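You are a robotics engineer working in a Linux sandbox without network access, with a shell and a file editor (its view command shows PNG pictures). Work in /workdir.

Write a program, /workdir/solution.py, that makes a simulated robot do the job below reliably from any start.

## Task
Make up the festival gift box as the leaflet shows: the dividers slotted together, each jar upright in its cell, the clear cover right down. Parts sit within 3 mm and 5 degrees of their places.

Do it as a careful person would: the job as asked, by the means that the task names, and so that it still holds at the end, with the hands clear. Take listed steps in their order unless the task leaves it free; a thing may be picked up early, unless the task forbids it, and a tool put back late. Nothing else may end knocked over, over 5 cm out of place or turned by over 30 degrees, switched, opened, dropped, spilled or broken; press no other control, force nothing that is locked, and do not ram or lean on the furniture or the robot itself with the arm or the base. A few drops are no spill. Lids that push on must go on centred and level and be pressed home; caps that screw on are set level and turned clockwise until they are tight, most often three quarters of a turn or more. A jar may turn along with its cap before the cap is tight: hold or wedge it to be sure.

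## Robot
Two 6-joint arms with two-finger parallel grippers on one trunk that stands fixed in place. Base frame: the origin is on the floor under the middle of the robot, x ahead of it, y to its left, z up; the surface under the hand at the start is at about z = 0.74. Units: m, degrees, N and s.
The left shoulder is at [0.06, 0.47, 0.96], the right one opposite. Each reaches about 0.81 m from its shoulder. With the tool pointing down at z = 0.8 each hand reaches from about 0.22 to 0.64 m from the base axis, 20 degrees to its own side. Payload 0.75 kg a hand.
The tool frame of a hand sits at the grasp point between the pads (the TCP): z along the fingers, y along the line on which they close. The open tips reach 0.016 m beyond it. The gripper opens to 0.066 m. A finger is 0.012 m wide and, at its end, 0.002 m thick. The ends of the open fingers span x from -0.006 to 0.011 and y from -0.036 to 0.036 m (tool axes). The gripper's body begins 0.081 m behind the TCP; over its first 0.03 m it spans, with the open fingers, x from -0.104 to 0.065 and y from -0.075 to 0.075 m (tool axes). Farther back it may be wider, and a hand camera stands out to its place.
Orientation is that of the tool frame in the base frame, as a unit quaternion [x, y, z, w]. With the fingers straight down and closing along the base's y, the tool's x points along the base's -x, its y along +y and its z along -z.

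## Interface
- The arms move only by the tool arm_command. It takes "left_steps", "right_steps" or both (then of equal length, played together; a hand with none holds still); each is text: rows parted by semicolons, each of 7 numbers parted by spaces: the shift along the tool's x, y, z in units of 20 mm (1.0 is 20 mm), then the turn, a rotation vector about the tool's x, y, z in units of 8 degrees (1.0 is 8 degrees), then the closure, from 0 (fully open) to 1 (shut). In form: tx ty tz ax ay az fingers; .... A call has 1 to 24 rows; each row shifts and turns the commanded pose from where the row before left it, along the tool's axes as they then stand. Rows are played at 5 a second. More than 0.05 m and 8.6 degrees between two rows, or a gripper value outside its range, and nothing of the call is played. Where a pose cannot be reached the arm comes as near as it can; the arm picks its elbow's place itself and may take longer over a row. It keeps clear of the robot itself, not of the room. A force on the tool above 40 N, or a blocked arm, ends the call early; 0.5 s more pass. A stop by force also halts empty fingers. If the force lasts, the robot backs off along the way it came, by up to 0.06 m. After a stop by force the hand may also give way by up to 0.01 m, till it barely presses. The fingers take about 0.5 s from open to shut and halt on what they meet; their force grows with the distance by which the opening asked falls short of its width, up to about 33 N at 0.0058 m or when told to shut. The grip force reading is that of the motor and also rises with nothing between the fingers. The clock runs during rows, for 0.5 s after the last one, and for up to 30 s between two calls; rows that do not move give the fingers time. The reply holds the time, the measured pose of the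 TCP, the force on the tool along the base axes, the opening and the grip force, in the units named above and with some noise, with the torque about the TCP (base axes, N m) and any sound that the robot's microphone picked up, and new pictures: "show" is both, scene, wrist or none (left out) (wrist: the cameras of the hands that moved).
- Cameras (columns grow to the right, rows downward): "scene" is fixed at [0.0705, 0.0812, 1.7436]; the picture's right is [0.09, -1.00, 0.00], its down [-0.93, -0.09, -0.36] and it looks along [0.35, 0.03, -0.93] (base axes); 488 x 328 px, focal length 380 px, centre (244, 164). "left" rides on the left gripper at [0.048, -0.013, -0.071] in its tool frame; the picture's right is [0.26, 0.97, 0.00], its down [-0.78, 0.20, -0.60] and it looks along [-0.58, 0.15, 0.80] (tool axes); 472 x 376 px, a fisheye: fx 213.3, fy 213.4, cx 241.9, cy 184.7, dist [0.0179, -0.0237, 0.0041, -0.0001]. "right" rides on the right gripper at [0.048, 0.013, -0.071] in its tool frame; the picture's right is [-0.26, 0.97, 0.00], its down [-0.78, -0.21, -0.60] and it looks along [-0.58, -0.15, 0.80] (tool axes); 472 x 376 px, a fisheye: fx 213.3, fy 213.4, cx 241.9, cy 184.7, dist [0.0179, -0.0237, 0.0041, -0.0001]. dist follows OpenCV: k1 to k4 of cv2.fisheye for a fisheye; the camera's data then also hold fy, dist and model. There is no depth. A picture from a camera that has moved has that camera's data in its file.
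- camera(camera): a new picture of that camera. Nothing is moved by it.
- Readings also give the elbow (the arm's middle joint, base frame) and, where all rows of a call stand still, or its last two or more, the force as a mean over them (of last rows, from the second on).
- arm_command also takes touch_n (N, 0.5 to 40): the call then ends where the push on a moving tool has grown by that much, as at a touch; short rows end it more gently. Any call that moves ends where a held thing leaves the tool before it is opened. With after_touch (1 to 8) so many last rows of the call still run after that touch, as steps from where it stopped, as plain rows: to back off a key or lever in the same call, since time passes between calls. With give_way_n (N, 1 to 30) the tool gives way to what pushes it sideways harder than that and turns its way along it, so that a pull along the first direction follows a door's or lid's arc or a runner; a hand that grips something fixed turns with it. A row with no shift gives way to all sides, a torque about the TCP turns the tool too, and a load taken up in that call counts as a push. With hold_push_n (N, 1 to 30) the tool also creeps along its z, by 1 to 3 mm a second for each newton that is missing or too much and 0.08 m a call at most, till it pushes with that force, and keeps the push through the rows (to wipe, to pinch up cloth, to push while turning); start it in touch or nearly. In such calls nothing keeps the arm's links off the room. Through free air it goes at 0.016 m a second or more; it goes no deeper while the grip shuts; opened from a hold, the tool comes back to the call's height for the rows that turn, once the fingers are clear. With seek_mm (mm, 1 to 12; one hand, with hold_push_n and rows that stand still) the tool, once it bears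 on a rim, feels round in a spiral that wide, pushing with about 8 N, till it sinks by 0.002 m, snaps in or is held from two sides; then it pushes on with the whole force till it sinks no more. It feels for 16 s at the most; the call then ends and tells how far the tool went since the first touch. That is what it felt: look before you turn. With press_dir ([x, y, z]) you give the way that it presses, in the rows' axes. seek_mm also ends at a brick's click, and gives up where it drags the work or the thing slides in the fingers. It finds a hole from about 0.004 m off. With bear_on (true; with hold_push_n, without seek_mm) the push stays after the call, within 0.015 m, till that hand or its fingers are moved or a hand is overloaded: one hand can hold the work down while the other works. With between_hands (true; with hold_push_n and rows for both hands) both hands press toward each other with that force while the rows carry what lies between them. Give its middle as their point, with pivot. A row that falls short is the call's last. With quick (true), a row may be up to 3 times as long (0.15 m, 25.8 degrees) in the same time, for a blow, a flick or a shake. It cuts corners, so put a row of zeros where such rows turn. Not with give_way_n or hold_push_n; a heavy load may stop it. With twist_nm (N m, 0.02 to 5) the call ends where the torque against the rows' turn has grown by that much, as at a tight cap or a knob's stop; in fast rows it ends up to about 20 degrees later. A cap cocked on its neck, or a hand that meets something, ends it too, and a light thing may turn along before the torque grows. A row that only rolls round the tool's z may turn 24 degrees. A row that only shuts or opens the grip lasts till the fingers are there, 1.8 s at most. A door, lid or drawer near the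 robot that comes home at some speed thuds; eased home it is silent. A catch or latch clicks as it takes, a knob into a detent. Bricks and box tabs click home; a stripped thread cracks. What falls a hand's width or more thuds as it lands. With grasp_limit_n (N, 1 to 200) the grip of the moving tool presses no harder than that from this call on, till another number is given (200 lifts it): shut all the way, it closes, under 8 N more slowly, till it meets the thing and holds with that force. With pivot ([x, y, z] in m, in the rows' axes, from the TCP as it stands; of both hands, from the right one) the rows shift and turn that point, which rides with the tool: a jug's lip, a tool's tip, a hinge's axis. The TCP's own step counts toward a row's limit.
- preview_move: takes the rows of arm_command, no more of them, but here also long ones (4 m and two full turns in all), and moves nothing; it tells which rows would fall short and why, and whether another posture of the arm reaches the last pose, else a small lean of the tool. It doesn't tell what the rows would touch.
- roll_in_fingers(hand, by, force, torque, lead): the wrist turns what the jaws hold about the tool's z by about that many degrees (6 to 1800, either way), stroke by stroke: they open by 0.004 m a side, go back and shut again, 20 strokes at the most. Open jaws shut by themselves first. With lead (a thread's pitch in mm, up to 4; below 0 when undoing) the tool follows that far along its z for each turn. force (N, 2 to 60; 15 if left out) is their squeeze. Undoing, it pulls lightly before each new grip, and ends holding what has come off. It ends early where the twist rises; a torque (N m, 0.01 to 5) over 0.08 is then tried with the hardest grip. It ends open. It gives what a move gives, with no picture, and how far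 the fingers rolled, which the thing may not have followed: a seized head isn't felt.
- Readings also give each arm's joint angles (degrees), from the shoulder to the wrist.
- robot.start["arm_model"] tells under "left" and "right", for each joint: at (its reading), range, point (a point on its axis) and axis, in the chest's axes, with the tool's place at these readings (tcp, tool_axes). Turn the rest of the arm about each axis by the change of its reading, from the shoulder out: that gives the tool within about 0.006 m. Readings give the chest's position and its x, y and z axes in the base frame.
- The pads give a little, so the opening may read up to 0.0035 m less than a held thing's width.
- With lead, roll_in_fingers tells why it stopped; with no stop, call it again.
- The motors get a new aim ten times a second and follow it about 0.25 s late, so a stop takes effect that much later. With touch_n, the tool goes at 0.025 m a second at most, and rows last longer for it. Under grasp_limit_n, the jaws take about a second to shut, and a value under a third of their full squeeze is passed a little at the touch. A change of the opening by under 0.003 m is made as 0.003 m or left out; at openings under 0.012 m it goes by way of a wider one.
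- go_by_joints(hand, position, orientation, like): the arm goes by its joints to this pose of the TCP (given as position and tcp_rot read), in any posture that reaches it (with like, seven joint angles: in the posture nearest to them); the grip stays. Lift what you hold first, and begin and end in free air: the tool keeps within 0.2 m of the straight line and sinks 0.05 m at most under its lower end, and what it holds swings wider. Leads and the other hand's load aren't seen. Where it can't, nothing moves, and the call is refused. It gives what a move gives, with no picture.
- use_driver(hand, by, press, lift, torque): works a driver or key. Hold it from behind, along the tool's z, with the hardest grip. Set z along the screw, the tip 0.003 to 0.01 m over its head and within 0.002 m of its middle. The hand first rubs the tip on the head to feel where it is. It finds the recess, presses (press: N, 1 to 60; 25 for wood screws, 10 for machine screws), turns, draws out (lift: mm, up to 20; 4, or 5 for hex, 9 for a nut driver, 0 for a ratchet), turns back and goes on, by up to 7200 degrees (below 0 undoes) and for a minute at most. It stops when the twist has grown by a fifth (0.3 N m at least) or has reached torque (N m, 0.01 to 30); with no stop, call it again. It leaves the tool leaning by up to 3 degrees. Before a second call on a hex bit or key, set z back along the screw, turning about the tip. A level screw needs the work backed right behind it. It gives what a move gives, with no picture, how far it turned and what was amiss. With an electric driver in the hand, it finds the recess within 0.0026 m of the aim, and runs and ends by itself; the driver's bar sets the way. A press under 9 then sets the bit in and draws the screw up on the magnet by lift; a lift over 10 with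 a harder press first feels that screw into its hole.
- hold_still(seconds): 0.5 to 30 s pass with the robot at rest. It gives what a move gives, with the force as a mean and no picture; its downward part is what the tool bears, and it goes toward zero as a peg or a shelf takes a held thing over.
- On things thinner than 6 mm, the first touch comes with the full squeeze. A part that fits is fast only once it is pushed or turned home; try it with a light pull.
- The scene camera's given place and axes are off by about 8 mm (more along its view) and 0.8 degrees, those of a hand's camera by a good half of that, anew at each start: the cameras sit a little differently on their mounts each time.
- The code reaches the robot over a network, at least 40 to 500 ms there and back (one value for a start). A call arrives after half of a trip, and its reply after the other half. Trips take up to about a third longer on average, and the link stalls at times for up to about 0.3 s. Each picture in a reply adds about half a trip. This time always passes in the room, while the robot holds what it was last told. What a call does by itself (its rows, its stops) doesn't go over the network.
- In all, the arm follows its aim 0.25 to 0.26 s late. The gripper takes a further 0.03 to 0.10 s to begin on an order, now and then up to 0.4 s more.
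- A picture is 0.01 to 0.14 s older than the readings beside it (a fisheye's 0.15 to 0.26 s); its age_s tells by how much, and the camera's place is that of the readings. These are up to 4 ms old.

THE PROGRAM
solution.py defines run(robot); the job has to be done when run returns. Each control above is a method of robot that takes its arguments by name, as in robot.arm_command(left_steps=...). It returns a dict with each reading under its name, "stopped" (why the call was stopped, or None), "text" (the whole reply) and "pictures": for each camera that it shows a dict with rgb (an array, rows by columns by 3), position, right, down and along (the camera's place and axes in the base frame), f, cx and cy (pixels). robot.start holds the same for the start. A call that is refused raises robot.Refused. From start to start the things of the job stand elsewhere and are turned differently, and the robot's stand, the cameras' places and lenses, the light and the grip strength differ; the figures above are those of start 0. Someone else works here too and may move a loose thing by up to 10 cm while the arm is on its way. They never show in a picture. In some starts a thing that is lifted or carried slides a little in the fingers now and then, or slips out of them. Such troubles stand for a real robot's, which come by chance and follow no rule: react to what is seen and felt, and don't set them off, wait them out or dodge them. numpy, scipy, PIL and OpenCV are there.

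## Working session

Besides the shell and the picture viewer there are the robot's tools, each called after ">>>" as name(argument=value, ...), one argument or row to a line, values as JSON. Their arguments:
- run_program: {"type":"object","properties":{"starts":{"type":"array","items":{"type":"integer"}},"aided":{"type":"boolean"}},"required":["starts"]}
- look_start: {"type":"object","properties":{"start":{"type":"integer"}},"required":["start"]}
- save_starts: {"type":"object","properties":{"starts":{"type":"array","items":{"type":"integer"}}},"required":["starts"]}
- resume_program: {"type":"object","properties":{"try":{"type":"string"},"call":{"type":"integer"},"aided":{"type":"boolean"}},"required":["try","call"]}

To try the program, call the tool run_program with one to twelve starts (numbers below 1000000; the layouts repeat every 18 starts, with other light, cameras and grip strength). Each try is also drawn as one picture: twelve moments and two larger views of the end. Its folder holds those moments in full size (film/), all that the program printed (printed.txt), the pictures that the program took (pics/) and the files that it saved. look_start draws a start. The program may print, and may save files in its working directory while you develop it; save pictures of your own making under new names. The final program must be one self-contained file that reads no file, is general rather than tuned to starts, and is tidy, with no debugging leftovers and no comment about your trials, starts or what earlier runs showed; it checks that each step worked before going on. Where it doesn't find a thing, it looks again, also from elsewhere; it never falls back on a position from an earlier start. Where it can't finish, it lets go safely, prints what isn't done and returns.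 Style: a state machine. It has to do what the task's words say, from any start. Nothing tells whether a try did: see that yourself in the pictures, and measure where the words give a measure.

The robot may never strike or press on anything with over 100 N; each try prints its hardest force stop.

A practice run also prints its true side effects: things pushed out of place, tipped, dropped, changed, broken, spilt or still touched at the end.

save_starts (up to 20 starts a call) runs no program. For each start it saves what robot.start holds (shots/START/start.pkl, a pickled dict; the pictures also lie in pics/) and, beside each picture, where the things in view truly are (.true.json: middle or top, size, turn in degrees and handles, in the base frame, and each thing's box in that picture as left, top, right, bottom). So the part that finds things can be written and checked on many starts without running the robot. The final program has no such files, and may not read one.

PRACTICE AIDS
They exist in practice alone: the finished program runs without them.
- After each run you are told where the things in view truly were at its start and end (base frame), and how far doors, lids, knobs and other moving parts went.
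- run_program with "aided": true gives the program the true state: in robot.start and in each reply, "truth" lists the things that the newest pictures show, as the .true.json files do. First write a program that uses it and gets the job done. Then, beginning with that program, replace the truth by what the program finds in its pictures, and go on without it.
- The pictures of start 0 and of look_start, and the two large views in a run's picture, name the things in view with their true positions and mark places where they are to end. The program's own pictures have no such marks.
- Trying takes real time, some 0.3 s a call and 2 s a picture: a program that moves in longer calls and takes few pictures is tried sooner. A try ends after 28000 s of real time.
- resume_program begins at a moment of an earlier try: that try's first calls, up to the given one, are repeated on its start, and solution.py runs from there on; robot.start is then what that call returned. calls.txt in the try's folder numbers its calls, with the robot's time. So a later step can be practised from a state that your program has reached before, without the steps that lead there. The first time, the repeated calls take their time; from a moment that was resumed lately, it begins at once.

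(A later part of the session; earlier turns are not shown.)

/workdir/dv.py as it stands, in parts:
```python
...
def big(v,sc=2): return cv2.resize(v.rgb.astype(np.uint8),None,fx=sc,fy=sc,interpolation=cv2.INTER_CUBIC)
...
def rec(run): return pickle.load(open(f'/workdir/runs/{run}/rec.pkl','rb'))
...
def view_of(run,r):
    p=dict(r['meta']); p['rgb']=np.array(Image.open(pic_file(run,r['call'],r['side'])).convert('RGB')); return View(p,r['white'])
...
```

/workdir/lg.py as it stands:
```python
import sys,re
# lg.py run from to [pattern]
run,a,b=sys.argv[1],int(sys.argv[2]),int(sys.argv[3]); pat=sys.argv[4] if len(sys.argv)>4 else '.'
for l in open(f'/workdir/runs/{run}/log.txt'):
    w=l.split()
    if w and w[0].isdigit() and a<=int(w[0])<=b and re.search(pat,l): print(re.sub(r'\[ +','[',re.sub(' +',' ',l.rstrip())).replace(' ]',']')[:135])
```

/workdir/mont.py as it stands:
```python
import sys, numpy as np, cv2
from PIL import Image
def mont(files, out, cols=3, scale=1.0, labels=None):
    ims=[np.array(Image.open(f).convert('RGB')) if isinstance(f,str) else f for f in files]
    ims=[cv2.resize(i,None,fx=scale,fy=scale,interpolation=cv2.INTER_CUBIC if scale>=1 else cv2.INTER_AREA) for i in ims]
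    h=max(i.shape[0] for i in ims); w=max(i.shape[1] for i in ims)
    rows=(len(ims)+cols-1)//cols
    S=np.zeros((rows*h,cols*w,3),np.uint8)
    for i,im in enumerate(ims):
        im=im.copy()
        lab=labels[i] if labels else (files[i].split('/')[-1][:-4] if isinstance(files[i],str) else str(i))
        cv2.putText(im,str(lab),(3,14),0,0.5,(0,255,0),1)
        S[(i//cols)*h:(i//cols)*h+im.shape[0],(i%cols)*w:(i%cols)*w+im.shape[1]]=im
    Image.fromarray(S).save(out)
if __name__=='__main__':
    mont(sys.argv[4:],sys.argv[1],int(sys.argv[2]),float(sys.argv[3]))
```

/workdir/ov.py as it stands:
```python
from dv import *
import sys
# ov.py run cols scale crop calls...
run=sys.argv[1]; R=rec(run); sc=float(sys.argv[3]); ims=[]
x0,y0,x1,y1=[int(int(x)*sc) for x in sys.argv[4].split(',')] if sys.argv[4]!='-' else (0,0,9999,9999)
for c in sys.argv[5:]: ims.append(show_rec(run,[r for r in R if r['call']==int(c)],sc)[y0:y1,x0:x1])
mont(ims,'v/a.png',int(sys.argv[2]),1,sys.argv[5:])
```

```bash
cd /workdir && for s in 5 2; do echo == $s; python3 lg.py 014_start$s 0 999 'offset|UNSEEN|placed|TROUBLE|divider'; done
```

```text
== 5
29 67 state fetch_divider
29 67 divider right 15.0
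41 90 state seat_divider
46 101 offset [2.47 -3.66 67.5 -0.86 -1.13 -1.21] [-40.49 0.13 42.87]
49 103 offset [-0.81 1.14 39.41 -0.25 -2.01 0.1] [-39.77 0.02 42.72]
56 112 offset [1.04 2.4 34.64 0.21 -3.32 0.52] [-39.59 0.11 42.21]
62 119 offset [-0.17 -0.22 29.24 0.03 -3.03 -0.38] [-39.67 -0.15 42.41]
66 123 offset [0.65 0.44 26.76 0.27 -1.12 0.03] [-40.1 -0.55 42.26]
72 131 offset [0.12 2.24 28.57 0.13 -1.08 0.99] [-40.37 -0.51 41.78]
76 136 offset [-1.2 0.2 25.1 -0.12 0.08 0.05] [-39.87 -0.6 41.06]
79 138 offset [-0.75 0.31 12.47 0.01 -0.24 -0.02] [-40.44 -0.57 41.74]
82 140 offset [0.33 0.25 10.33 0.11 -0.33 0.05] [-40.65 -0.7 41.9]
85 143 offset [1.19 -0.02 -0. 0.08 -0.14 -0.08] [-41.02 -0.67 41.99]
88 147 placed [0.33 0.13 0.17 0.33 0.05 0.12]
88 147 state fetch_divider
88 147 divider right 3.0
97 163 state seat_divider
101 170 offset [1.75 -3.47 65.24 -0.81 -0.62 -0.52] [-47.32 0.41 31.79]
105 174 offset [0.34 0.62 38.42 0.05 -2.32 0.04] [-47.06 0.41 32.75]
113 184 offset [0.79 0.43 32.24 0.19 -3.28 0.05] [-46.97 0.45 33.49]
118 190 offset [0.14 1.45 27.8 0.37 -0.59 0.1] [-47.06 0.45 32.89]
122 194 offset [-0.27 1.1 26.13 0.28 -0.35 0.24] [-46.95 0.41 32.9]
125 197 offset [0.51 0.62 18.06 0.15 -0.32 -0.14] [-47.23 0.52 33.24]
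128 199 offset [-0.38 0.74 12.18 0.21 -0.39 -0.07] [-47.26 0.51 32.28]
131 201 offset [-0.64 0.14 7.03 0.13 0.01 -0.19] [-47.45 0.42 33.04]
134 204 offset [0.19 0.42 0.12 0.24 -0.5 0.04] [-47.47 0.33 33.2]
137 208 placed [0.08 0.05 -1.12 0.08 -0.02 -0.03]
137 208 state fetch_divider
137 208 divider right 3.0
146 223 state seat_divider
149 228 offset [-1.27 -1.4 63.39 -0.59 0.15 -0.37] [-47.77 -0.01 32.57]
152 231 offset [-0.17 0.03 40.88 -0.44 -1.95 0.31] [-47.64 -0.05 32.47]
159 240 offset [-0.42 0.39 30.92 0.13 -2.86 -0.01] [-47.43 -0.05 32.77]
164 245 offset [-0.46 0.59 27.66 -0.07 -0.42 -0.11] [-47.71 -0.02 32.51]
168 250 offset [0.23 0.72 25.27 -0.03 -0.33 -0.02] [-47.4 -0.03 32.29]
171 253 offset [-0.17 1. 18.64 -0.43 -0.16 0.03] [-47.55 -0.12 32.4]
174 255 offset [-0.62 0.41 10.3 -0.41 -0.26 0.03] [-47.66 -0.24 32.49]
177 258 offset [0.33 0.52 0.3 -0.2 -0.57 0.01] [-47.83 -0.25 32.41]
180 262 placed [0.07 -0.03 -0.14 0.06 -0.03 0.98]
180 262 state fetch_divider
180 262 divider right 12.0
188 276 state seat_divider
191 281 offset [-2.88 -3.21 64.34 -0.6 0.43 -0.89] [-42.56 0.15 39.88]
194 283 offset [0.53 1.17 40.84 0.23 -2.92 0.08] [-42.94 0.17 39.53]
199 288 offset [0.88 -0.33 32.87 -0.08 -2.98 -0.32] [-42.88 -0.17 39.94]
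203 293 offset [0.47 0.67 29.7 0.12 -2.79 0.14] [-42.66 -0. 40.02]
208 299 offset [-0.4 0.83 25.81 -0.18 -0.42 0.05] [-42.83 0.19 39.31]
211 301 offset [0.31 -0.12 19.16 -0.32 0.14 -0.] [-42.34 0.18 39.95]
214 304 offset [-0.59 -0.12 10.98 -0.53 -0.03 -0.37] [-42.02 0.15 40.18]
217 306 offset [-0. 0.4 9.28 -0.1 0.02 0.29] [-41.85 0.12 40.18]
220 309 offset [-0.19 -0.15 2.09 -0.86 -0.17 -0.17] [-41.78 -0.44 41.4]
223 312 offset [0.19 0.04 0.84 -0.34 -0.15 -0.01] [-41.89 -0.51 40.92]
226 316 placed [0.05 -0.04 0.95 0.05 0. -0.21]
== 2
28 73 state fetch_divider
28 73 divider left 3.0
36 88 state seat_divider
41 101 offset [0.88 1.5 71.51 -0.47 0.17 0.52] [-47.34 0.28 33.13]
44 104 offset [-0.85 0.66 40.73 -0.1 -2.66 0.23] [-46.53 0.53 33.44]
48 110 offset [0.08 0.79 30. 0.06 -2.74 0.14] [-46.46 0.57 33.68]
52 115 offset [-0.06 -0.41 27.02 -0.29 -0.99 -0.09] [-47.11 0.56 33.01]
57 123 offset [0.25 0.5 23.92 -0.26 -0.32 0.14] [-47.55 0.53 32.92]
60 126 offset [0.23 0.22 17.27 -0.18 -0.08 0.2] [-47.79 0.63 33.01]
63 130 offset [0.32 -0.5 9.35 -0.43 -0.39 -0.13] [-47.65 0.59 32.37]
66 134 offset [0.38 0.31 1.14 -0.08 -0.56 0.21] [-47.61 0.55 32.91]
69 137 offset [0.11 -0.17 0.51 -0.15 -0.54 0.13] [-47.36 0.57 32.93]
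72 142 placed [0.45 -0.11 -0.61 0.44 -0.04 0.83]
72 142 state fetch_divider
72 142 divider left 6.0
82 166 state seat_divider
87 178 offset [-0.53 1.01 67.52 -0.06 0.03 0.01] [-46.9 0.32 35.88]
90 181 offset [0.25 0.19 41.18 0.16 -1.88 0.34] [-46.94 0.48 36.21]
96 191 offset [1.01 0.53 30.06 0.25 -2.88 0.11] [-46.93 0.59 36.91]
102 200 offset [0.09 0.89 24.15 0.21 -0.46 0.24] [-47.1 0.8 37.14]
105 203 offset [0.59 0.88 16.45 0.02 -0.33 0.24] [-47.25 0.96 37.58]
108 207 offset [0.7 0.77 7.23 0.22 -0.2 0.54] [-47.21 0.98 36.91]
111 210 offset [0.38 0.59 -0.36 0.24 -0.09 0.23] [-47.66 0.94 37.32]
114 216 placed [0.18 -0.07 0.07 0.18 -0.05 0.05]
114 216 state fetch_divider
114 216 divider right 3.0
123 237 state seat_divider
127 245 offset [-1.94 -3.71 62.83 -0.53 -0.01 -0.35] [-48.8 -0.22 33.05]
131 250 offset [0.93 -0.14 43.08 -0.32 -2.08 0.05] [-48.29 -0.3 33.59]
137 259 offset [0.06 0.43 29.26 0.08 -2.76 0.02] [-48.44 -0.44 33.37]
141 265 offset [-0.85 0.06 25.07 -0.2 -0.41 0.11] [-47.75 -0.52 33.19]
144 268 offset [-1.34 -0.02 17.71 0. 0.15 0.06] [-47.25 -0.6 33.05]
147 272 offset [-0.71 -1.25 7.78 -1.42 -0.08 -0.21] [-47.37 -1.46 33.56]
150 276 offset [-0.34 -0.81 1.13 0.05 -0.11 -0.16] [-47.64 -1.48 33.29]
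153 281 placed [0. 0.04 -1.57 -0. 0.02 -0.83]
153 281 state fetch_divider
153 281 divider right 8.0
161 297 state seat_divider
164 302 offset [-0.99 -4.88 63.93 -0.59 0.16 -0.36] [-45.17 -0.92 38.13]
167 306 offset [1.1 -0.28 38.97 -0.12 -1.8 -0.55] [-45.7 -1.16 38.49]
171 312 offset [0.29 0.3 33.81 -0.05 -3.34 0.] [-45.95 -1.13 37.92]
176 320 offset [0.23 0.31 34.65 0.1 -3.42 -0.18] [-45.59 -1.04 37.97]
180 326 offset [0.45 -0.78 31.99 0.08 -3.2 -0.06] [-45.85 -1. 37.59]
184 332 offset [-0.77 -0.76 25.34 0.07 -0.33 -0.02] [-44.88 -1. 37.72]
187 335 offset [0.02 -0.82 19.32 -0.3 0.19 -0.23] [-44.59 -1.38 39.36]
190 339 offset [-1.71 -1.79 6.02 -0.99 -0.38 -0.13] [-42.52 -2.05 40.26]
193 343 UNSEEN
193 343 offset [-2.36 -1.76 -0.04 -0.03 0.1 -0.37] [-42.52 -2.05 40.26]
196 348 placed [0.06 -0.05 1.59 -0. 0.05 -2.81]
```

```bash
cd /workdir && for s in 12 17; do echo == $s; python3 lg.py 014_start$s 0 999 'offset|UNSEEN|placed|TROUBLE|divider'; done
```

```text
== 12
27 71 state fetch_divider
27 71 divider left 14.0
35 87 state seat_divider
40 99 offset [-0.57 -0.88 67.41 -0.54 -0.89 0.82] [-41.34 -0.03 42.34]
43 103 offset [1.44 0.53 42.66 0.1 -2.24 0.21] [-41.34 -0.06 41.88]
51 116 offset [-0.39 0.04 29.67 0.05 -2.41 0.18] [-41.11 -0.21 42.73]
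56 124 offset [-1.03 -0.53 24.51 0.17 -0.02 0.06] [-40.75 -0.42 42.29]
59 127 offset [-0.58 -0.52 18.13 -0.12 -0.52 0.24] [-40.87 -0.57 41.86]
62 131 offset [-0.81 -0.63 9.73 -0.48 -0.04 -0.] [-41.2 -0.69 42.]
65 135 offset [-0.47 -0.63 1.6 -0.07 -0.35 0.22] [-41.43 -0.76 41.78]
68 138 offset [-0.08 -0.93 1.38 -0.23 -0.27 -0.06] [-41.17 -0.8 41.75]
71 143 offset [0.43 -1.2 1.32 -0.28 -0.6 -0.11] [-41.81 -0.84 41.89]
74 147 offset [0.22 -0.74 1.41 -0.16 -0.38 0.06] [-41.67 -0.88 41.75]
77 152 offset [-1.09 -0.57 1.38 -0.14 -0.31 -0.1] [-41.24 -0.9 41.45]
80 157 offset [0.04 -0.79 1.38 -0.33 -0.42 0.16] [-41.44 -0.98 41.54]
80 157 TROUBLE the divider does not go down
81 162 state seat_divider
84 164 offset [-2.3 0.82 64.35 0.65 0.41 0.11] [-41.38 -0.57 42.03]
87 168 offset [0.78 -0.72 40.49 -0.03 -1.68 0.09] [-40.66 -0.64 42.39]
93 177 offset [2.75 1.07 31.07 0.4 -3.37 -0.35] [-40.92 -0.52 42.81]
99 187 offset [3.55 0.81 28.16 0.11 -1.41 -0.18] [-41.45 -0.39 41.5]
104 194 offset [2.51 0.63 27.66 0.15 -1.58 -0.34] [-41.9 -0.34 40.59]
110 204 offset [2.9 -1.05 27.84 -0.09 -1.85 -0.51] [-42.44 -0.45 39.33]
116 214 offset [-0.19 -0.23 23.86 0.17 -0.27 0.46] [-43.08 -0.48 39.55]
119 217 offset [-0.1 -0.97 16.85 0.03 -0.01 0.28] [-43.28 -0.56 39.58]
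122 220 offset [0.57 -0.5 8.52 -0.14 -0.47 0.18] [-43.66 -0.67 39.07]
125 224 offset [0.26 -0.62 1.29 -0.14 -0.14 0.18] [-43.67 -0.68 38.96]
128 230 placed [-0.03 0. -0.22 -0.05 -0.02 1.94]
128 230 state fetch_divider
128 230 divider right 8.0
137 250 state seat_divider
142 262 offset [1.26 -0.38 61.89 -0.24 -0.89 -0.6] [-47.76 -0.11 36.64]
145 265 offset [-1.51 -0.16 41.92 -0.11 -1.43 -0.16] [-46.8 -0.07 36.81]
150 273 offset [-0.46 0.25 32.36 -0.05 -3.05 -0.12] [-46.35 0.06 36.29]
154 278 offset [-0.02 0.65 26.51 0.5 -0.69 0.01] [-46.58 0.14 36.37]
157 282 offset [-0.2 0.54 18.93 0.24 -0.51 0.07] [-46.86 0.05 36.11]
160 286 offset [-0.74 0.74 11.52 0.33 -0.11 0.05] [-46.98 -0.1 36.34]
163 289 offset [-0.08 0.44 9.79 0.22 -0.25 0.06] [-47.24 -0.18 36.4]
166 293 offset [-0.17 0.23 3.23 0.5 -0.44 0.19] [-46.89 -0.14 36.18]
169 296 offset [-0.9 -0.1 1.69 0.16 -0.01 -0.01] [-46.46 -0.12 36.]
172 301 offset [-2. -0.36 -1.56 0.32 1.18 -0.09] [-45.79 0.01 38.29]
175 307 placed [0.12 0.03 1.41 0.12 0.04 1.12]
175 307 state fetch_divider
175 307 divider right 3.0
184 326 state seat_divider
187 331 offset [-1.06 -4.98 60.88 -1.58 0.73 -0.57] [-49.47 -0.55 35.47]
191 337 offset [1.92 0.6 43.24 0.06 -2.47 0.13] [-49.35 -0.65 35.45]
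199 350 offset [0.49 0.07 31.04 -0.33 -3.32 0.16] [-49.28 -0.74 35.24]
203 356 offset [-0.24 -0.6 23.73 0.09 -0.34 0.01] [-48.72 -0.85 35.83]
206 359 offset [-0.16 -0.57 20.37 -0.1 -0.16 -0.17] [-48.96 -0.96 35.85]
209 362 offset [0.01 -1.08 19.38 -0.29 -0.36 -0.2] [-48.64 -1.07 35.99]
212 366 offset [-0.14 -1.12 8.06 -0.21 -0.2 -0.2] [-48.74 -1.2 36.24]
215 370 offset [-0.56 -0.99 -0.2 -0.27 -0.36 -0.2] [-48.23 -1.22 36.32]
218 375 placed [0. 0.04 -2. -0. 0.02 -1.26]
218 375 state fetch_divider
218 375 divider right 12.0
227 394 state seat_divider
230 399 offset [-0.49 -3.05 61.41 -0.46 0.22 -0.4] [-42.96 -0.17 41.66]
234 404 offset [0.01 0.52 39.84 0.18 -2.75 -0.11] [-43.24 -0.23 41.37]
238 410 offset [0.86 -0.06 31.66 0.01 -4.08 -0.14] [-44. -0.2 39.7]
242 417 offset [-0.82 -0.29 24.76 0.3 0.47 0.12] [-43.04 -0.08 39.47]
245 421 offset [0.61 0.68 18.58 0.84 -0.25 0.2] [-43.45 0.6 39.62]
248 425 UNSEEN
248 425 offset [-0.2 0.39 5.37 0.12 0.44 -0.06] [-43.45 0.6 39.62]
251 429 UNSEEN
251 429 offset [0.63 0.31 0.18 -0.11 -0.06 0.26] [-43.45 0.6 39.62]
254 435 placed [0. -0.02 1.75 -0. -0.01 0.85]
== 17
27 72 state fetch_divider
27 72 divider left 19.0
37 92 state seat_divider
42 104 offset [-0.49 -4. 73.54 -0.35 -0.27 0.78] [-36.13 -0.03 47.48]
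47 112 offset [-0.19 0.12 40.01 0.03 -2.25 -0.16] [-35.6 -0.01 47.05]
55 125 offset [1.71 0.84 33.29 0.11 -3.38 0.08] [-35.75 -0.04 47.17]
59 130 offset [0.97 -0.32 32.72 0.02 -3.19 0.04] [-35.52 -0.02 47.17]
64 138 offset [-0.64 -0.95 26.82 0. -0.49 0.08] [-35.7 -0.01 46.6]
67 142 offset [-1.2 -0.42 20.94 -0.17 -2.31 -0.14] [-37.36 0.06 44.69]
70 145 offset [-1.2 -0.52 17.59 -0.01 0.03 -0.06] [-37.42 0.01 44.62]
73 149 offset [-1.39 -1.06 10.17 -0.13 -0.43 -0.14] [-37.11 -0.27 43.96]
76 152 offset [-1.52 -0.38 0.57 -0.25 -0.36 -0.32] [-37.29 -0.39 44.05]
79 158 placed [0.19 -0.06 -0.63 0.18 -0.01 1.29]
79 158 state fetch_divider
79 158 divider right 18.0
88 180 state seat_divider
93 191 offset [6. -0.89 66.01 -0.26 -1.13 -0.86] [-38.4 -0.12 43.88]
98 198 offset [1.53 -0.53 41.86 -0.07 -2.81 -0.38] [-39.13 -0.38 43.95]
104 208 offset [-0.41 -2.32 26.85 -0.5 -2.77 -0.45] [-38.35 -0.6 44.05]
109 215 offset [-0.65 -0.69 24.42 -0.07 -0.41 0.29] [-38.6 -0.64 44.06]
112 219 offset [0.76 -0.8 23.12 0. -0.03 -0.08] [-40.18 -0.7 42.12]
115 222 offset [0.64 -1.08 17.55 -0.22 0.4 -0.04] [-38.96 -0.76 44.54]
118 226 offset [0.34 -0.91 7.33 -0.17 -0.27 0.1] [-39.23 -0.76 44.95]
121 229 offset [1.32 -0.55 0.13 -0.12 -0.59 -0.06] [-39.91 -0.28 44.64]
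124 235 placed [-0.11 -0.02 -0.72 -0.12 -0. 0.33]
124 235 state fetch_divider
124 235 divider right 7.0
133 254 state seat_divider
136 259 offset [-0.5 -2.29 64.5 -0.53 0. -0.31] [-46.53 0.21 39.08]
139 263 offset [0.19 -0.39 39.59 -0.14 -2.3 -0.13] [-46.9 0.11 38.83]
144 270 offset [0.81 -0.69 33.19 -0.28 -3.08 0.02] [-46.8 0.04 38.88]
148 276 offset [0.67 0.12 32.01 0.01 -3.29 0.06] [-46.26 -0. 38.77]
153 283 offset [1.13 -1.2 26.08 -0.08 -0.66 -0.06] [-46.55 -0.08 38.87]
156 287 offset [2.13 -1.25 22.32 -0.25 -3.34 -0.39] [-48.22 -0.23 34.82]
159 291 offset [4.39 -2.19 27.12 -0.28 -4.09 -0.86] [-49.62 -0.34 31.18]
159 291 TROUBLE the right arm cannot reach there
160 296 state seat_divider
160 296 TROUBLE the right arm cannot reach there
161 298 state seat_divider
161 298 TROUBLE the right arm cannot reach there
162 300 state seat_divider
162 300 TROUBLE the right arm cannot reach there
163 302 state seat_divider
163 302 TROUBLE the right arm cannot reach there
164 304 state seat_divider
164 304 TROUBLE the right arm cannot reach there
165 306 state seat_divider
165 306 TROUBLE the right arm cannot reach there
166 309 state seat_divider
166 309 TROUBLE the right arm cannot reach there
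167 311 state seat_divider
167 311 TROUBLE the right arm cannot reach there
168 313 state seat_divider
168 313 TROUBLE the right arm cannot reach there
169 315 state seat_divider
169 315 TROUBLE the right arm cannot reach there
170 317 state seat_divider
170 317 TROUBLE the right arm cannot reach there
```

```bash
cd /workdir && python3 lg.py 014_start17 144 161; cat dv.py; python3 ov.py 014_start17 2 1.6 - 152 153 155 156 158 159
```

```text
144 270 measure l Packed: sh 0.68 sup 531 sur 0.2 [0.43 0.04 -0.13 -0.04 -0.12 0.02] [421.6 76.3 739.9 0.1]
144 270 measure r Packed: sh 0.59 sup 261 sur 0.2 [-0.3 -0.12 0.23 -0.13 0.05 -0.01] [421.1 76.3 740.2 0.1]
144 270 see l Solid:card sh 0.47 sup 70 sur 0.0 [-0.09 -0.08 -0.06 -0.08 0.07 -0.04] [395.6 77.2 779.1 90.2]
144 270 see r Solid:card sh 0.35 sup 33 sur 0.7 [0.1 0.18 0.09 0.13 0.04 -0.08] [395.1 77.3 779.6 90.1]
144 270 offset [0.81 -0.69 33.19 -0.28 -3.08 0.02] [-46.8 0.04 38.88]
145 273 move r 4 [393.6 24.6 812.7] err [-0.35 0.59 -0.12] [0.13 0.11 0.19] F [6.1, 8.5, -0.5]
146 276 move r C 7 [394.7 24.5 807.] err [0.7 0.44 1.18] [0.22 0.05 0.06] F [-3.9, -4.8, -0.5]
148 276 measure l Packed: sh 0.68 sup 529 sur 0.1 [0.18 0.02 0.04 -0.05 -0.11 -0.01] [421.5 76.4 740. 0.1]
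148 276 measure r Packed: sh 0.58 sup 253 sur 0.2 [-0.08 -0.25 0.07 -0.14 0.03 -0.01] [421.2 76.2 740.1 0.1]
148 276 see l Solid:card sh 0.47 sup 69 sur 0.1 [-0.55 -0.04 0.04 -0.06 0.12 -0.01] [394.9 76.8 777.4 90.1]
148 276 see r Solid:card sh 0.33 sup 31 sur 1.1 [0.36 0.29 0.23 0.16 0.04 -0.01] [394.5 77.1 777.8 90.1]
148 276 offset [0.67 0.12 32.01 0.01 -3.29 0.06] [-46.26 -0. 38.77]
149 279 move r C 4 [394.4 23.1 800.8] err [-0.35 -0.27 -2.83] [-0.2 0.17 0.1] F [-3.4, -4.2, -2.0]
150 281 move r C 3 [395.1 24. 803.9] err [0.33 0.64 0.28] [0.04 0.1 -0.08] F [-3.1, -3.9, -2.3]
151 283 move r C 2 [395.6 25.7 803.7] err [0.84 0.61 1.52] [0.11 -0.05 0.03] F [-2.8, -4.4, -0.9]
153 283 measure l Packed: sh 0.68 sup 525 sur 0.3 [0.02 -0.67 -0.06 -0.06 -0.09 0.06] [421.3 75.7 739.9 0.1]
153 283 measure r Packed: sh 0.62 sup 268 sur 0.2 [-0.21 -0.26 0.07 -0.12 -0.02 0.02] [421. 75.7 740.1 0.2]
153 283 see l Solid:card sh 0.52 sup 74 sur 0.1 [0.3 -0.08 -0.06 -0.09 -0.2 -0.03] [395.9 76.8 771.7 90.1]
153 283 see r Solid:card sh 0.39 sup 35 sur 0.7 [0.29 0.2 0.17 0.15 0.03 -0.03] [395.4 77.1 772.1 90.]
153 283 offset [1.13 -1.2 26.08 -0.08 -0.66 -0.06] [-46.55 -0.08 38.87]
154 287 move r C 8 [396.3 27.1 796.4] err [0.56 1.04 1.24] [-0.06 -0.2 -0.09] F [7.0, 7.3, 0.9]
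156 287 measure l Packed: sh 0.67 sup 518 sur 1.3 [1.13 1.24 -0.41 -0.06 -0.12 0.14] [422.3 77.1 739.6 0.3]
156 287 measure r Packed: sh 0.59 sup 244 sur 0.2 [0.11 0.28 0.14 -0.1 0. 0.08] [422. 77. 740.1 0.3]
156 287 see l Solid:card sh 0.45 sup 67 sur 5.8 [1.17 -0.16 4.22 -0.02 -3.4 -0.15] [396.9 78.5 767.4 89.9]
156 287 see r Solid:card sh 0.35 sup 30 sur 1.6 [0.43 0.49 0.37 0.01 -0.24 0.22] [396.2 79. 768.3 90.2]
156 287 offset [2.13 -1.25 22.32 -0.25 -3.34 -0.39] [-48.22 -0.23 34.82]
157 291 move r C 3 [398.7 31.2 799.6] err [1.86 2.34 5.25] [0.58 -0.24 -0.18] F [4.8, 6.6, 0.1]
159 291 measure l Packed: sh 0.67 sup 509 sur 3.6 [1.98 1.88 -0.3 -0.02 -0.12 0.44] [423.9 78.8 739.7 0.7]
159 291 measure r Packed: sh 0.67 sup 269 sur 1.0 [0.19 0.61 -0.18 -0.11 -0.01 0.37] [423.4 78.8 739.8 0.9]
159 291 see l Solid:card sh 0.46 sup 70 sur 5.7 [1.17 -0.12 3.71 -0.03 -3.49 -0.11] [399.3 82.5 771.6 89.9]
159 291 see r Solid:card sh 0.29 sup 27 sur 1.7 [0.28 0.46 0.26 0. -0.25 0.14] [398.6 82.9 772. 90.3]
159 291 offset [4.39 -2.19 27.12 -0.28 -4.09 -0.86] [-49.62 -0.34 31.18]
159 291 TROUBLE the right arm cannot reach there
159 291 state recover
160 296 move r C 76 [392.5 22.4 877.] err [0.53 1.24 2.01] [0.15 -0.02 -0.14] F [0.6, 2.3, -0.5]
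160 296 state seat_divider
160 296 TROUBLE the right arm cannot reach there
160 296 state recover
161 298 move r C 11 [391. 20.5 886.] err [0.43 0.97 -1.05] [0.01 -0.16 -0.03] F [2.1, 1.7, -1.2]
161 298 state seat_divider
161 298 TROUBLE the right arm cannot reach there
161 298 state recover
from lib import *
import pickle,json,time,glob
from PIL import Image
from mont import mont
np.set_printoptions(suppress=True,precision=2,linewidth=170)
def big(v,sc=2): return cv2.resize(v.rgb.astype(np.uint8),None,fx=sc,fy=sc,interpolation=cv2.INTER_CUBIC)
def dots(im,px,col,sc=2,r=1):
    for q in (px+0.5)*sc-0.5:
        if np.abs(q).max()<1e4: cv2.circle(im,(int(round(q[0]*16)),int(round(q[1]*16))),int(r*12),col,-1,cv2.LINE_AA,4)
    return im
def show(v,fits,sc=2):
    im=big(v,sc)
    for f in fits if isinstance(fits,(list,tuple)) else [fits]:
        px=v.pixels(apply(f.pose,f.matches.points)); g=np.abs(f.errors)<0.8
        dots(im,px[g],(0,255,0),sc); dots(im,px[~g],(0,128,255),sc)
    return im
def truth(start,name):
    T={}
    for c in ['scene','left','right']:
        for t in json.load(open(f'/workdir/shots/{start%18}/pics/000_{c}.true.json'))['things']:
            if name in t['name']: T[tuple(t['centre'])]=t
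    return [T[k] for k in sorted(T)]
class Fake:
    def __init__(s,start): s.start=start
def load(st): return pickle.load(open(f'/workdir/shots/{st}/start.pkl','rb'))
import lib
NOTES=[]
lib.note=lambda *a: NOTES.append(a)
U6=np.repeat([MM,DEG],3)
def xyy(t): return np.r_[t[:3,3]/MM,yaw_of(t)/DEG].round(1)
def tpose(st,name,k=0):
    t=truth(st,name)[k]; return flat(*t['centre'][:2],0.74,t['yaw']*DEG)
def rec(run): return pickle.load(open(f'/workdir/runs/{run}/rec.pkl','rb'))
def pic_file(run,call,side):
    if call==0: return f'/workdir/runs/{run}/pics/000_{side}.png'
    calls=[int(l.split()[0]) for l in open(f'/workdir/runs/{run}/calls.txt') if 'camera' in l]
    files=sorted((f for f in glob.glob(f'/workdir/runs/{run}/pics/*.png') if '/000_' not in f),key=lambda f:int(f.split('/')[-1].split('_')[0]))
    return files[calls.index(call)]
def view_of(run,r):
    p=dict(r['meta']); p['rgb']=np.array(Image.open(pic_file(run,r['call'],r['side'])).convert('RGB')); return View(p,r['white'])
def show_rec(run,rs,sc=2):
    v=view_of(run,rs[0]); im=big(v,sc)
    for r in rs:
        px=v.pixels(apply(r['pose'],r['points'])); g=np.abs(r['errs'])<0.8
        dots(im,px[g],(0,255,0) if r['kind']!='held' else (0,255,255),sc); dots(im,px[~g],(0,64,255),sc)
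    return im
```

View /workdir/v/a.png

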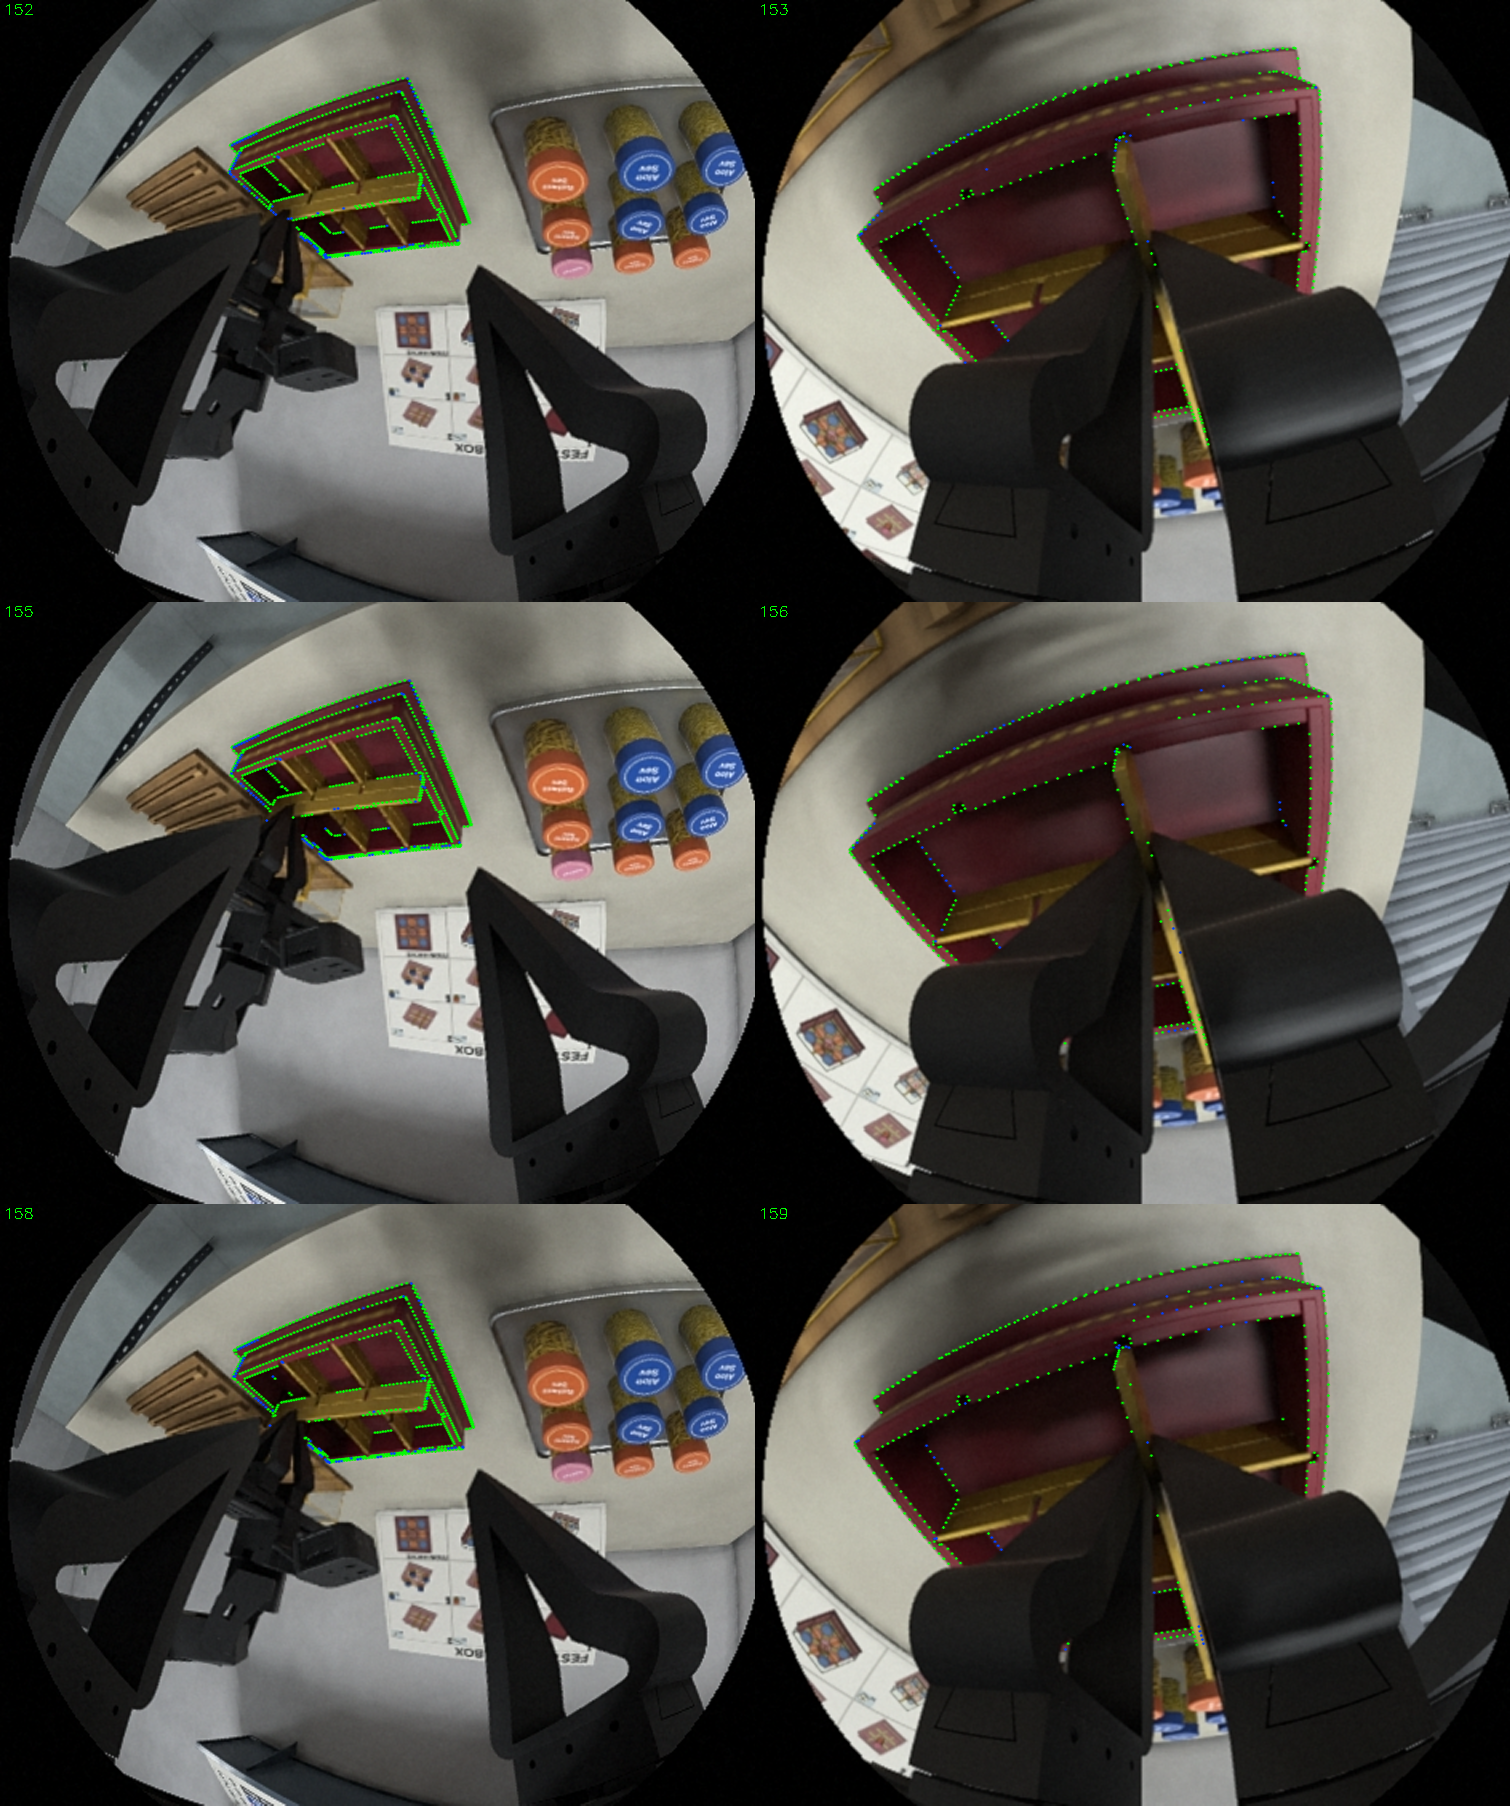

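```bash
cd /workdir && cat > z1.py <<'E'
from dv import *
import sys
# z1.py run cols scale crop calls  (plain zoom, no overlay)
run=sys.argv[1]; R=rec(run); sc=float(sys.argv[3]); ims=[]
x0,y0,x1,y1=[int(int(x)*sc) for x in sys.argv[4].split(',')]
for c in sys.argv[5:]:
    r=[r for r in R if r['call']==int(c)][0]
    im=big(view_of(run,r),sc)[y0:y1,x0:x1]
    ims.append(np.clip(255*(im/255.)**0.7,0,255).astype(np.uint8))
mont(ims,'v/a.png',int(sys.argv[2]),1,sys.argv[5:])
E
python3 z1.py 014_start17 2 5 150,70,300,170 147 152 155 158
python3 - <<'E'
from dv import *
R=rec('014_start17')
for r in R:
    if r['call'] in (143,147,152,155,158) and r['kind']=='measure':
        print(r['call'],[(t['name'],t['centre'],t['yaw'],{k:v for k,v in t.items() if k not in('name','centre','yaw','box')}) for t in r['truth'] if 'box' in t['name'] or 'divider' in t['name'] and t['centre'][2]>0.765])
E
```

```text
143 [('gift box', [0.424, 0.073, 0.757], 0.0, {'size': [0.188, 0.188, 0.035], 'tilt': 0, 'foot_top_z': [0.74, 0.775]}), ('card divider', [0.397, 0.072, 0.793], -90.0, {'size': [0.163, 0.003, 0.028], 'tilt': 177, 'foot_top_z': [0.775, 0.811]})]
147 [('gift box', [0.424, 0.073, 0.757], 0.0, {'size': [0.188, 0.188, 0.035], 'tilt': 0, 'foot_top_z': [0.74, 0.775]}), ('card divider', [0.397, 0.072, 0.791], -91.0, {'size': [0.163, 0.003, 0.028], 'tilt': 177, 'foot_top_z': [0.773, 0.81]})]
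152 [('gift box', [0.423, 0.072, 0.757], 0.0, {'size': [0.188, 0.188, 0.035], 'tilt': 0, 'foot_top_z': [0.74, 0.775]}), ('card divider', [0.397, 0.073, 0.786], -90.0, {'size': [0.163, 0.003, 0.028], 'tilt': 179, 'foot_top_z': [0.771, 0.801]})]
155 [('gift box', [0.424, 0.073, 0.757], 0.0, {'size': [0.188, 0.188, 0.035], 'tilt': 0, 'foot_top_z': [0.74, 0.775]}), ('card divider', [0.398, 0.074, 0.782], -90.0, {'size': [0.163, 0.003, 0.028], 'tilt': 176, 'foot_top_z': [0.762, 0.802]})]
158 [('gift box', [0.426, 0.075, 0.757], 0.0, {'size': [0.188, 0.188, 0.035], 'tilt': 0, 'foot_top_z': [0.74, 0.775]}), ('card divider', [0.401, 0.078, 0.786], -90.0, {'size': [0.163, 0.003, 0.028], 'tilt': 175, 'foot_top_z': [0.765, 0.806]})]
```

View /workdir/v/a.png

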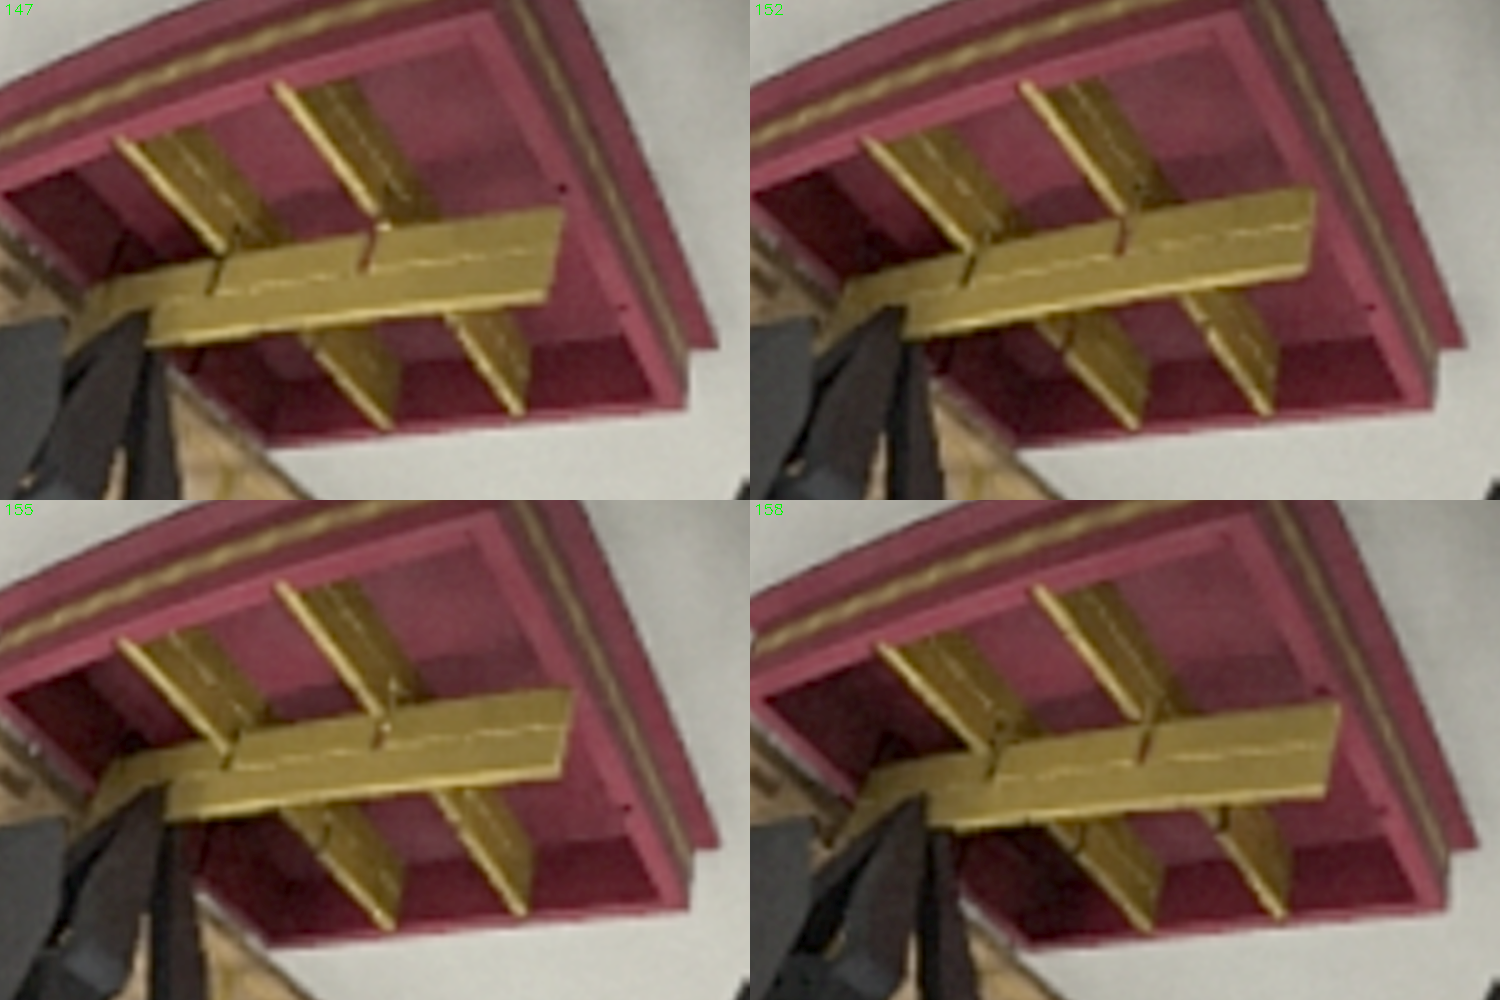

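```bash
cd /workdir && cat > solution.py <<'E'
def run(robot):
    def show(d):
        print([(t['name'][:4],t['centre'],t['yaw'],t['tilt'],t['foot_top_z']) for t in d['truth'] if 'box' in t['name'] or 'divider' in t['name'] and t['centre'][1]>-0.05])
    show(robot.camera(camera='left'))
    d=robot.arm_command(right_steps='0 0 0 0 0 0 0.85;'*4+'0 0 0 0 0 0 0.85'); print(d['text'][:200])
    show(robot.camera(camera='left'))
E
sed -n '150,160p' runs/014_start17/calls.txt | cut -c1-120
```

```text
150 280.9 s arm_command
151 283.4 s arm_command
152 283.8 s camera
153 284.4 s camera
154 287.1 s arm_command
155 287.4 s camera
156 287.9 s camera
157 291.1 s arm_command
158 291.4 s camera
159 292.1 s camera
160 296.1 s arm_command
```

>>> resume_program(
  try="014_start17",
  call=154,
  aided=true,
)

```text
start 17: the program ran to its end; ended at 290 s after 3 calls; force stops 0; side effects: none; picture: runs/015_start17/film.png
truly, at the start (base frame, m): gift box middle [0.514, 0.08, 0.757], turned -5.0 degrees; card divider middle [0.331, -0.16, 0.764], turned -90.0 degrees; card divider middle [0.366, -0.16, 0.764], turned -90.0 degrees; card divider middle [0.401, -0.16, 0.764], turned -90.0 degrees; card divider middle [0.436, -0.16, 0.764], turned -90.0 degrees; aloo sev jar middle [0.465, 0.334, 0.77], turned -109.0 degrees; ratlami sev jar middle [0.525, 0.409, 0.77], turned -72.0 degrees; aloo sev jar middle [0.39, 0.394, 0.77], turned -85.0 degrees; ratlami sev jar middle [0.405, 0.258, 0.77], turned -98.0 degrees; gathiya jar middle [0.54, 0.274, 0.77], turned -61.0 degrees; ratlami sev jar middle [0.533, 0.341, 0.77], turned -74.0 degrees; aloo sev jar middle [0.397, 0.326, 0.77], turned -87.0 degrees; ratlami sev jar middle [0.473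, 0.266, 0.77], turned -100.0 degrees; aloo sev jar middle [0.457, 0.401, 0.77], turned -63.0 degrees; clear cover middle [0.554, -0.16, 0.789], turned -90.0 degrees; divider board middle [0.481, -0.16, 0.749], turned -90.0 degrees
truly, at the end (base frame, m): gift box middle [0.424, 0.073, 0.757], turned 0.0 degrees; card divider middle [0.424, 0.1, 0.759], turned 0.0 degrees; card divider middle [0.425, 0.047, 0.759], turned 180.0 degrees; card divider middle [0.398, 0.073, 0.759], turned -90.0 degrees; card divider middle [0.436, -0.16, 0.764], turned -90.0 degrees; aloo sev jar middle [0.465, 0.334, 0.77], turned -109.0 degrees; ratlami sev jar middle [0.525, 0.409, 0.77], turned -72.0 degrees; aloo sev jar middle [0.39, 0.394, 0.77], turned -85.0 degrees; ratlami sev jar middle [0.405, 0.258, 0.77], turned -98.0 degrees; gathiya jar middle [0.54, 0.274, 0.77], turned -61.0 degrees; ratlami sev jar middle [0.533, 0.341, 0.77], turned -74.0 degrees; aloo sev jar middle [0.397, 0.326, 0.77], turned -87.0 degrees; ratlami sev jar middle [0.473, 0.266, 0.77], turned -100.0 degrees; aloo sev jar middle [0.457, 0.401, 0.77], turned -63.0 degrees; clear cover middle [0.554, -0.16, 0.789], turned -90.0 degrees; divider board middle [0.481, -0.16, 0.749], turned -90.0 degrees
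[('gift', [0.424, 0.073, 0.757], 0.0, 0, [0.74, 0.775]), ('card', [0.424, 0.1, 0.759], 0.0, 0, [0.745, 0.773]), ('card', [0.425, 0.047, 0.759], 180.0, 0, [0.745, 0.773]), ('card', [0.398, 0.074, 0.782], -90.0, 176, [0.762, 0.802])]
t: 289.6
left_position: [0.2785, 0.1965, 0.933]
left_tcp_rot: [0.269, 0.921, -0.115, 0.259]
left_ft_force: [-0.5, 0.2, 0.2]
left_mean force: [0.01, -0.2, 0.14]
left_moment: [-0.02, 0.02, -0.02]
left_g
[('gift', [0.424, 0.073, 0.757], 0.0, 0, [0.74, 0.775]), ('card', [0.424, 0.1, 0.759], 0.0, 0, [0.745, 0.773]), ('card', [0.425, 0.047, 0.759], 180.0, 0, [0.745, 0.773]), ('card', [0.398, 0.073, 0.759], -90.0, 180, [0.745, 0.773])]
```

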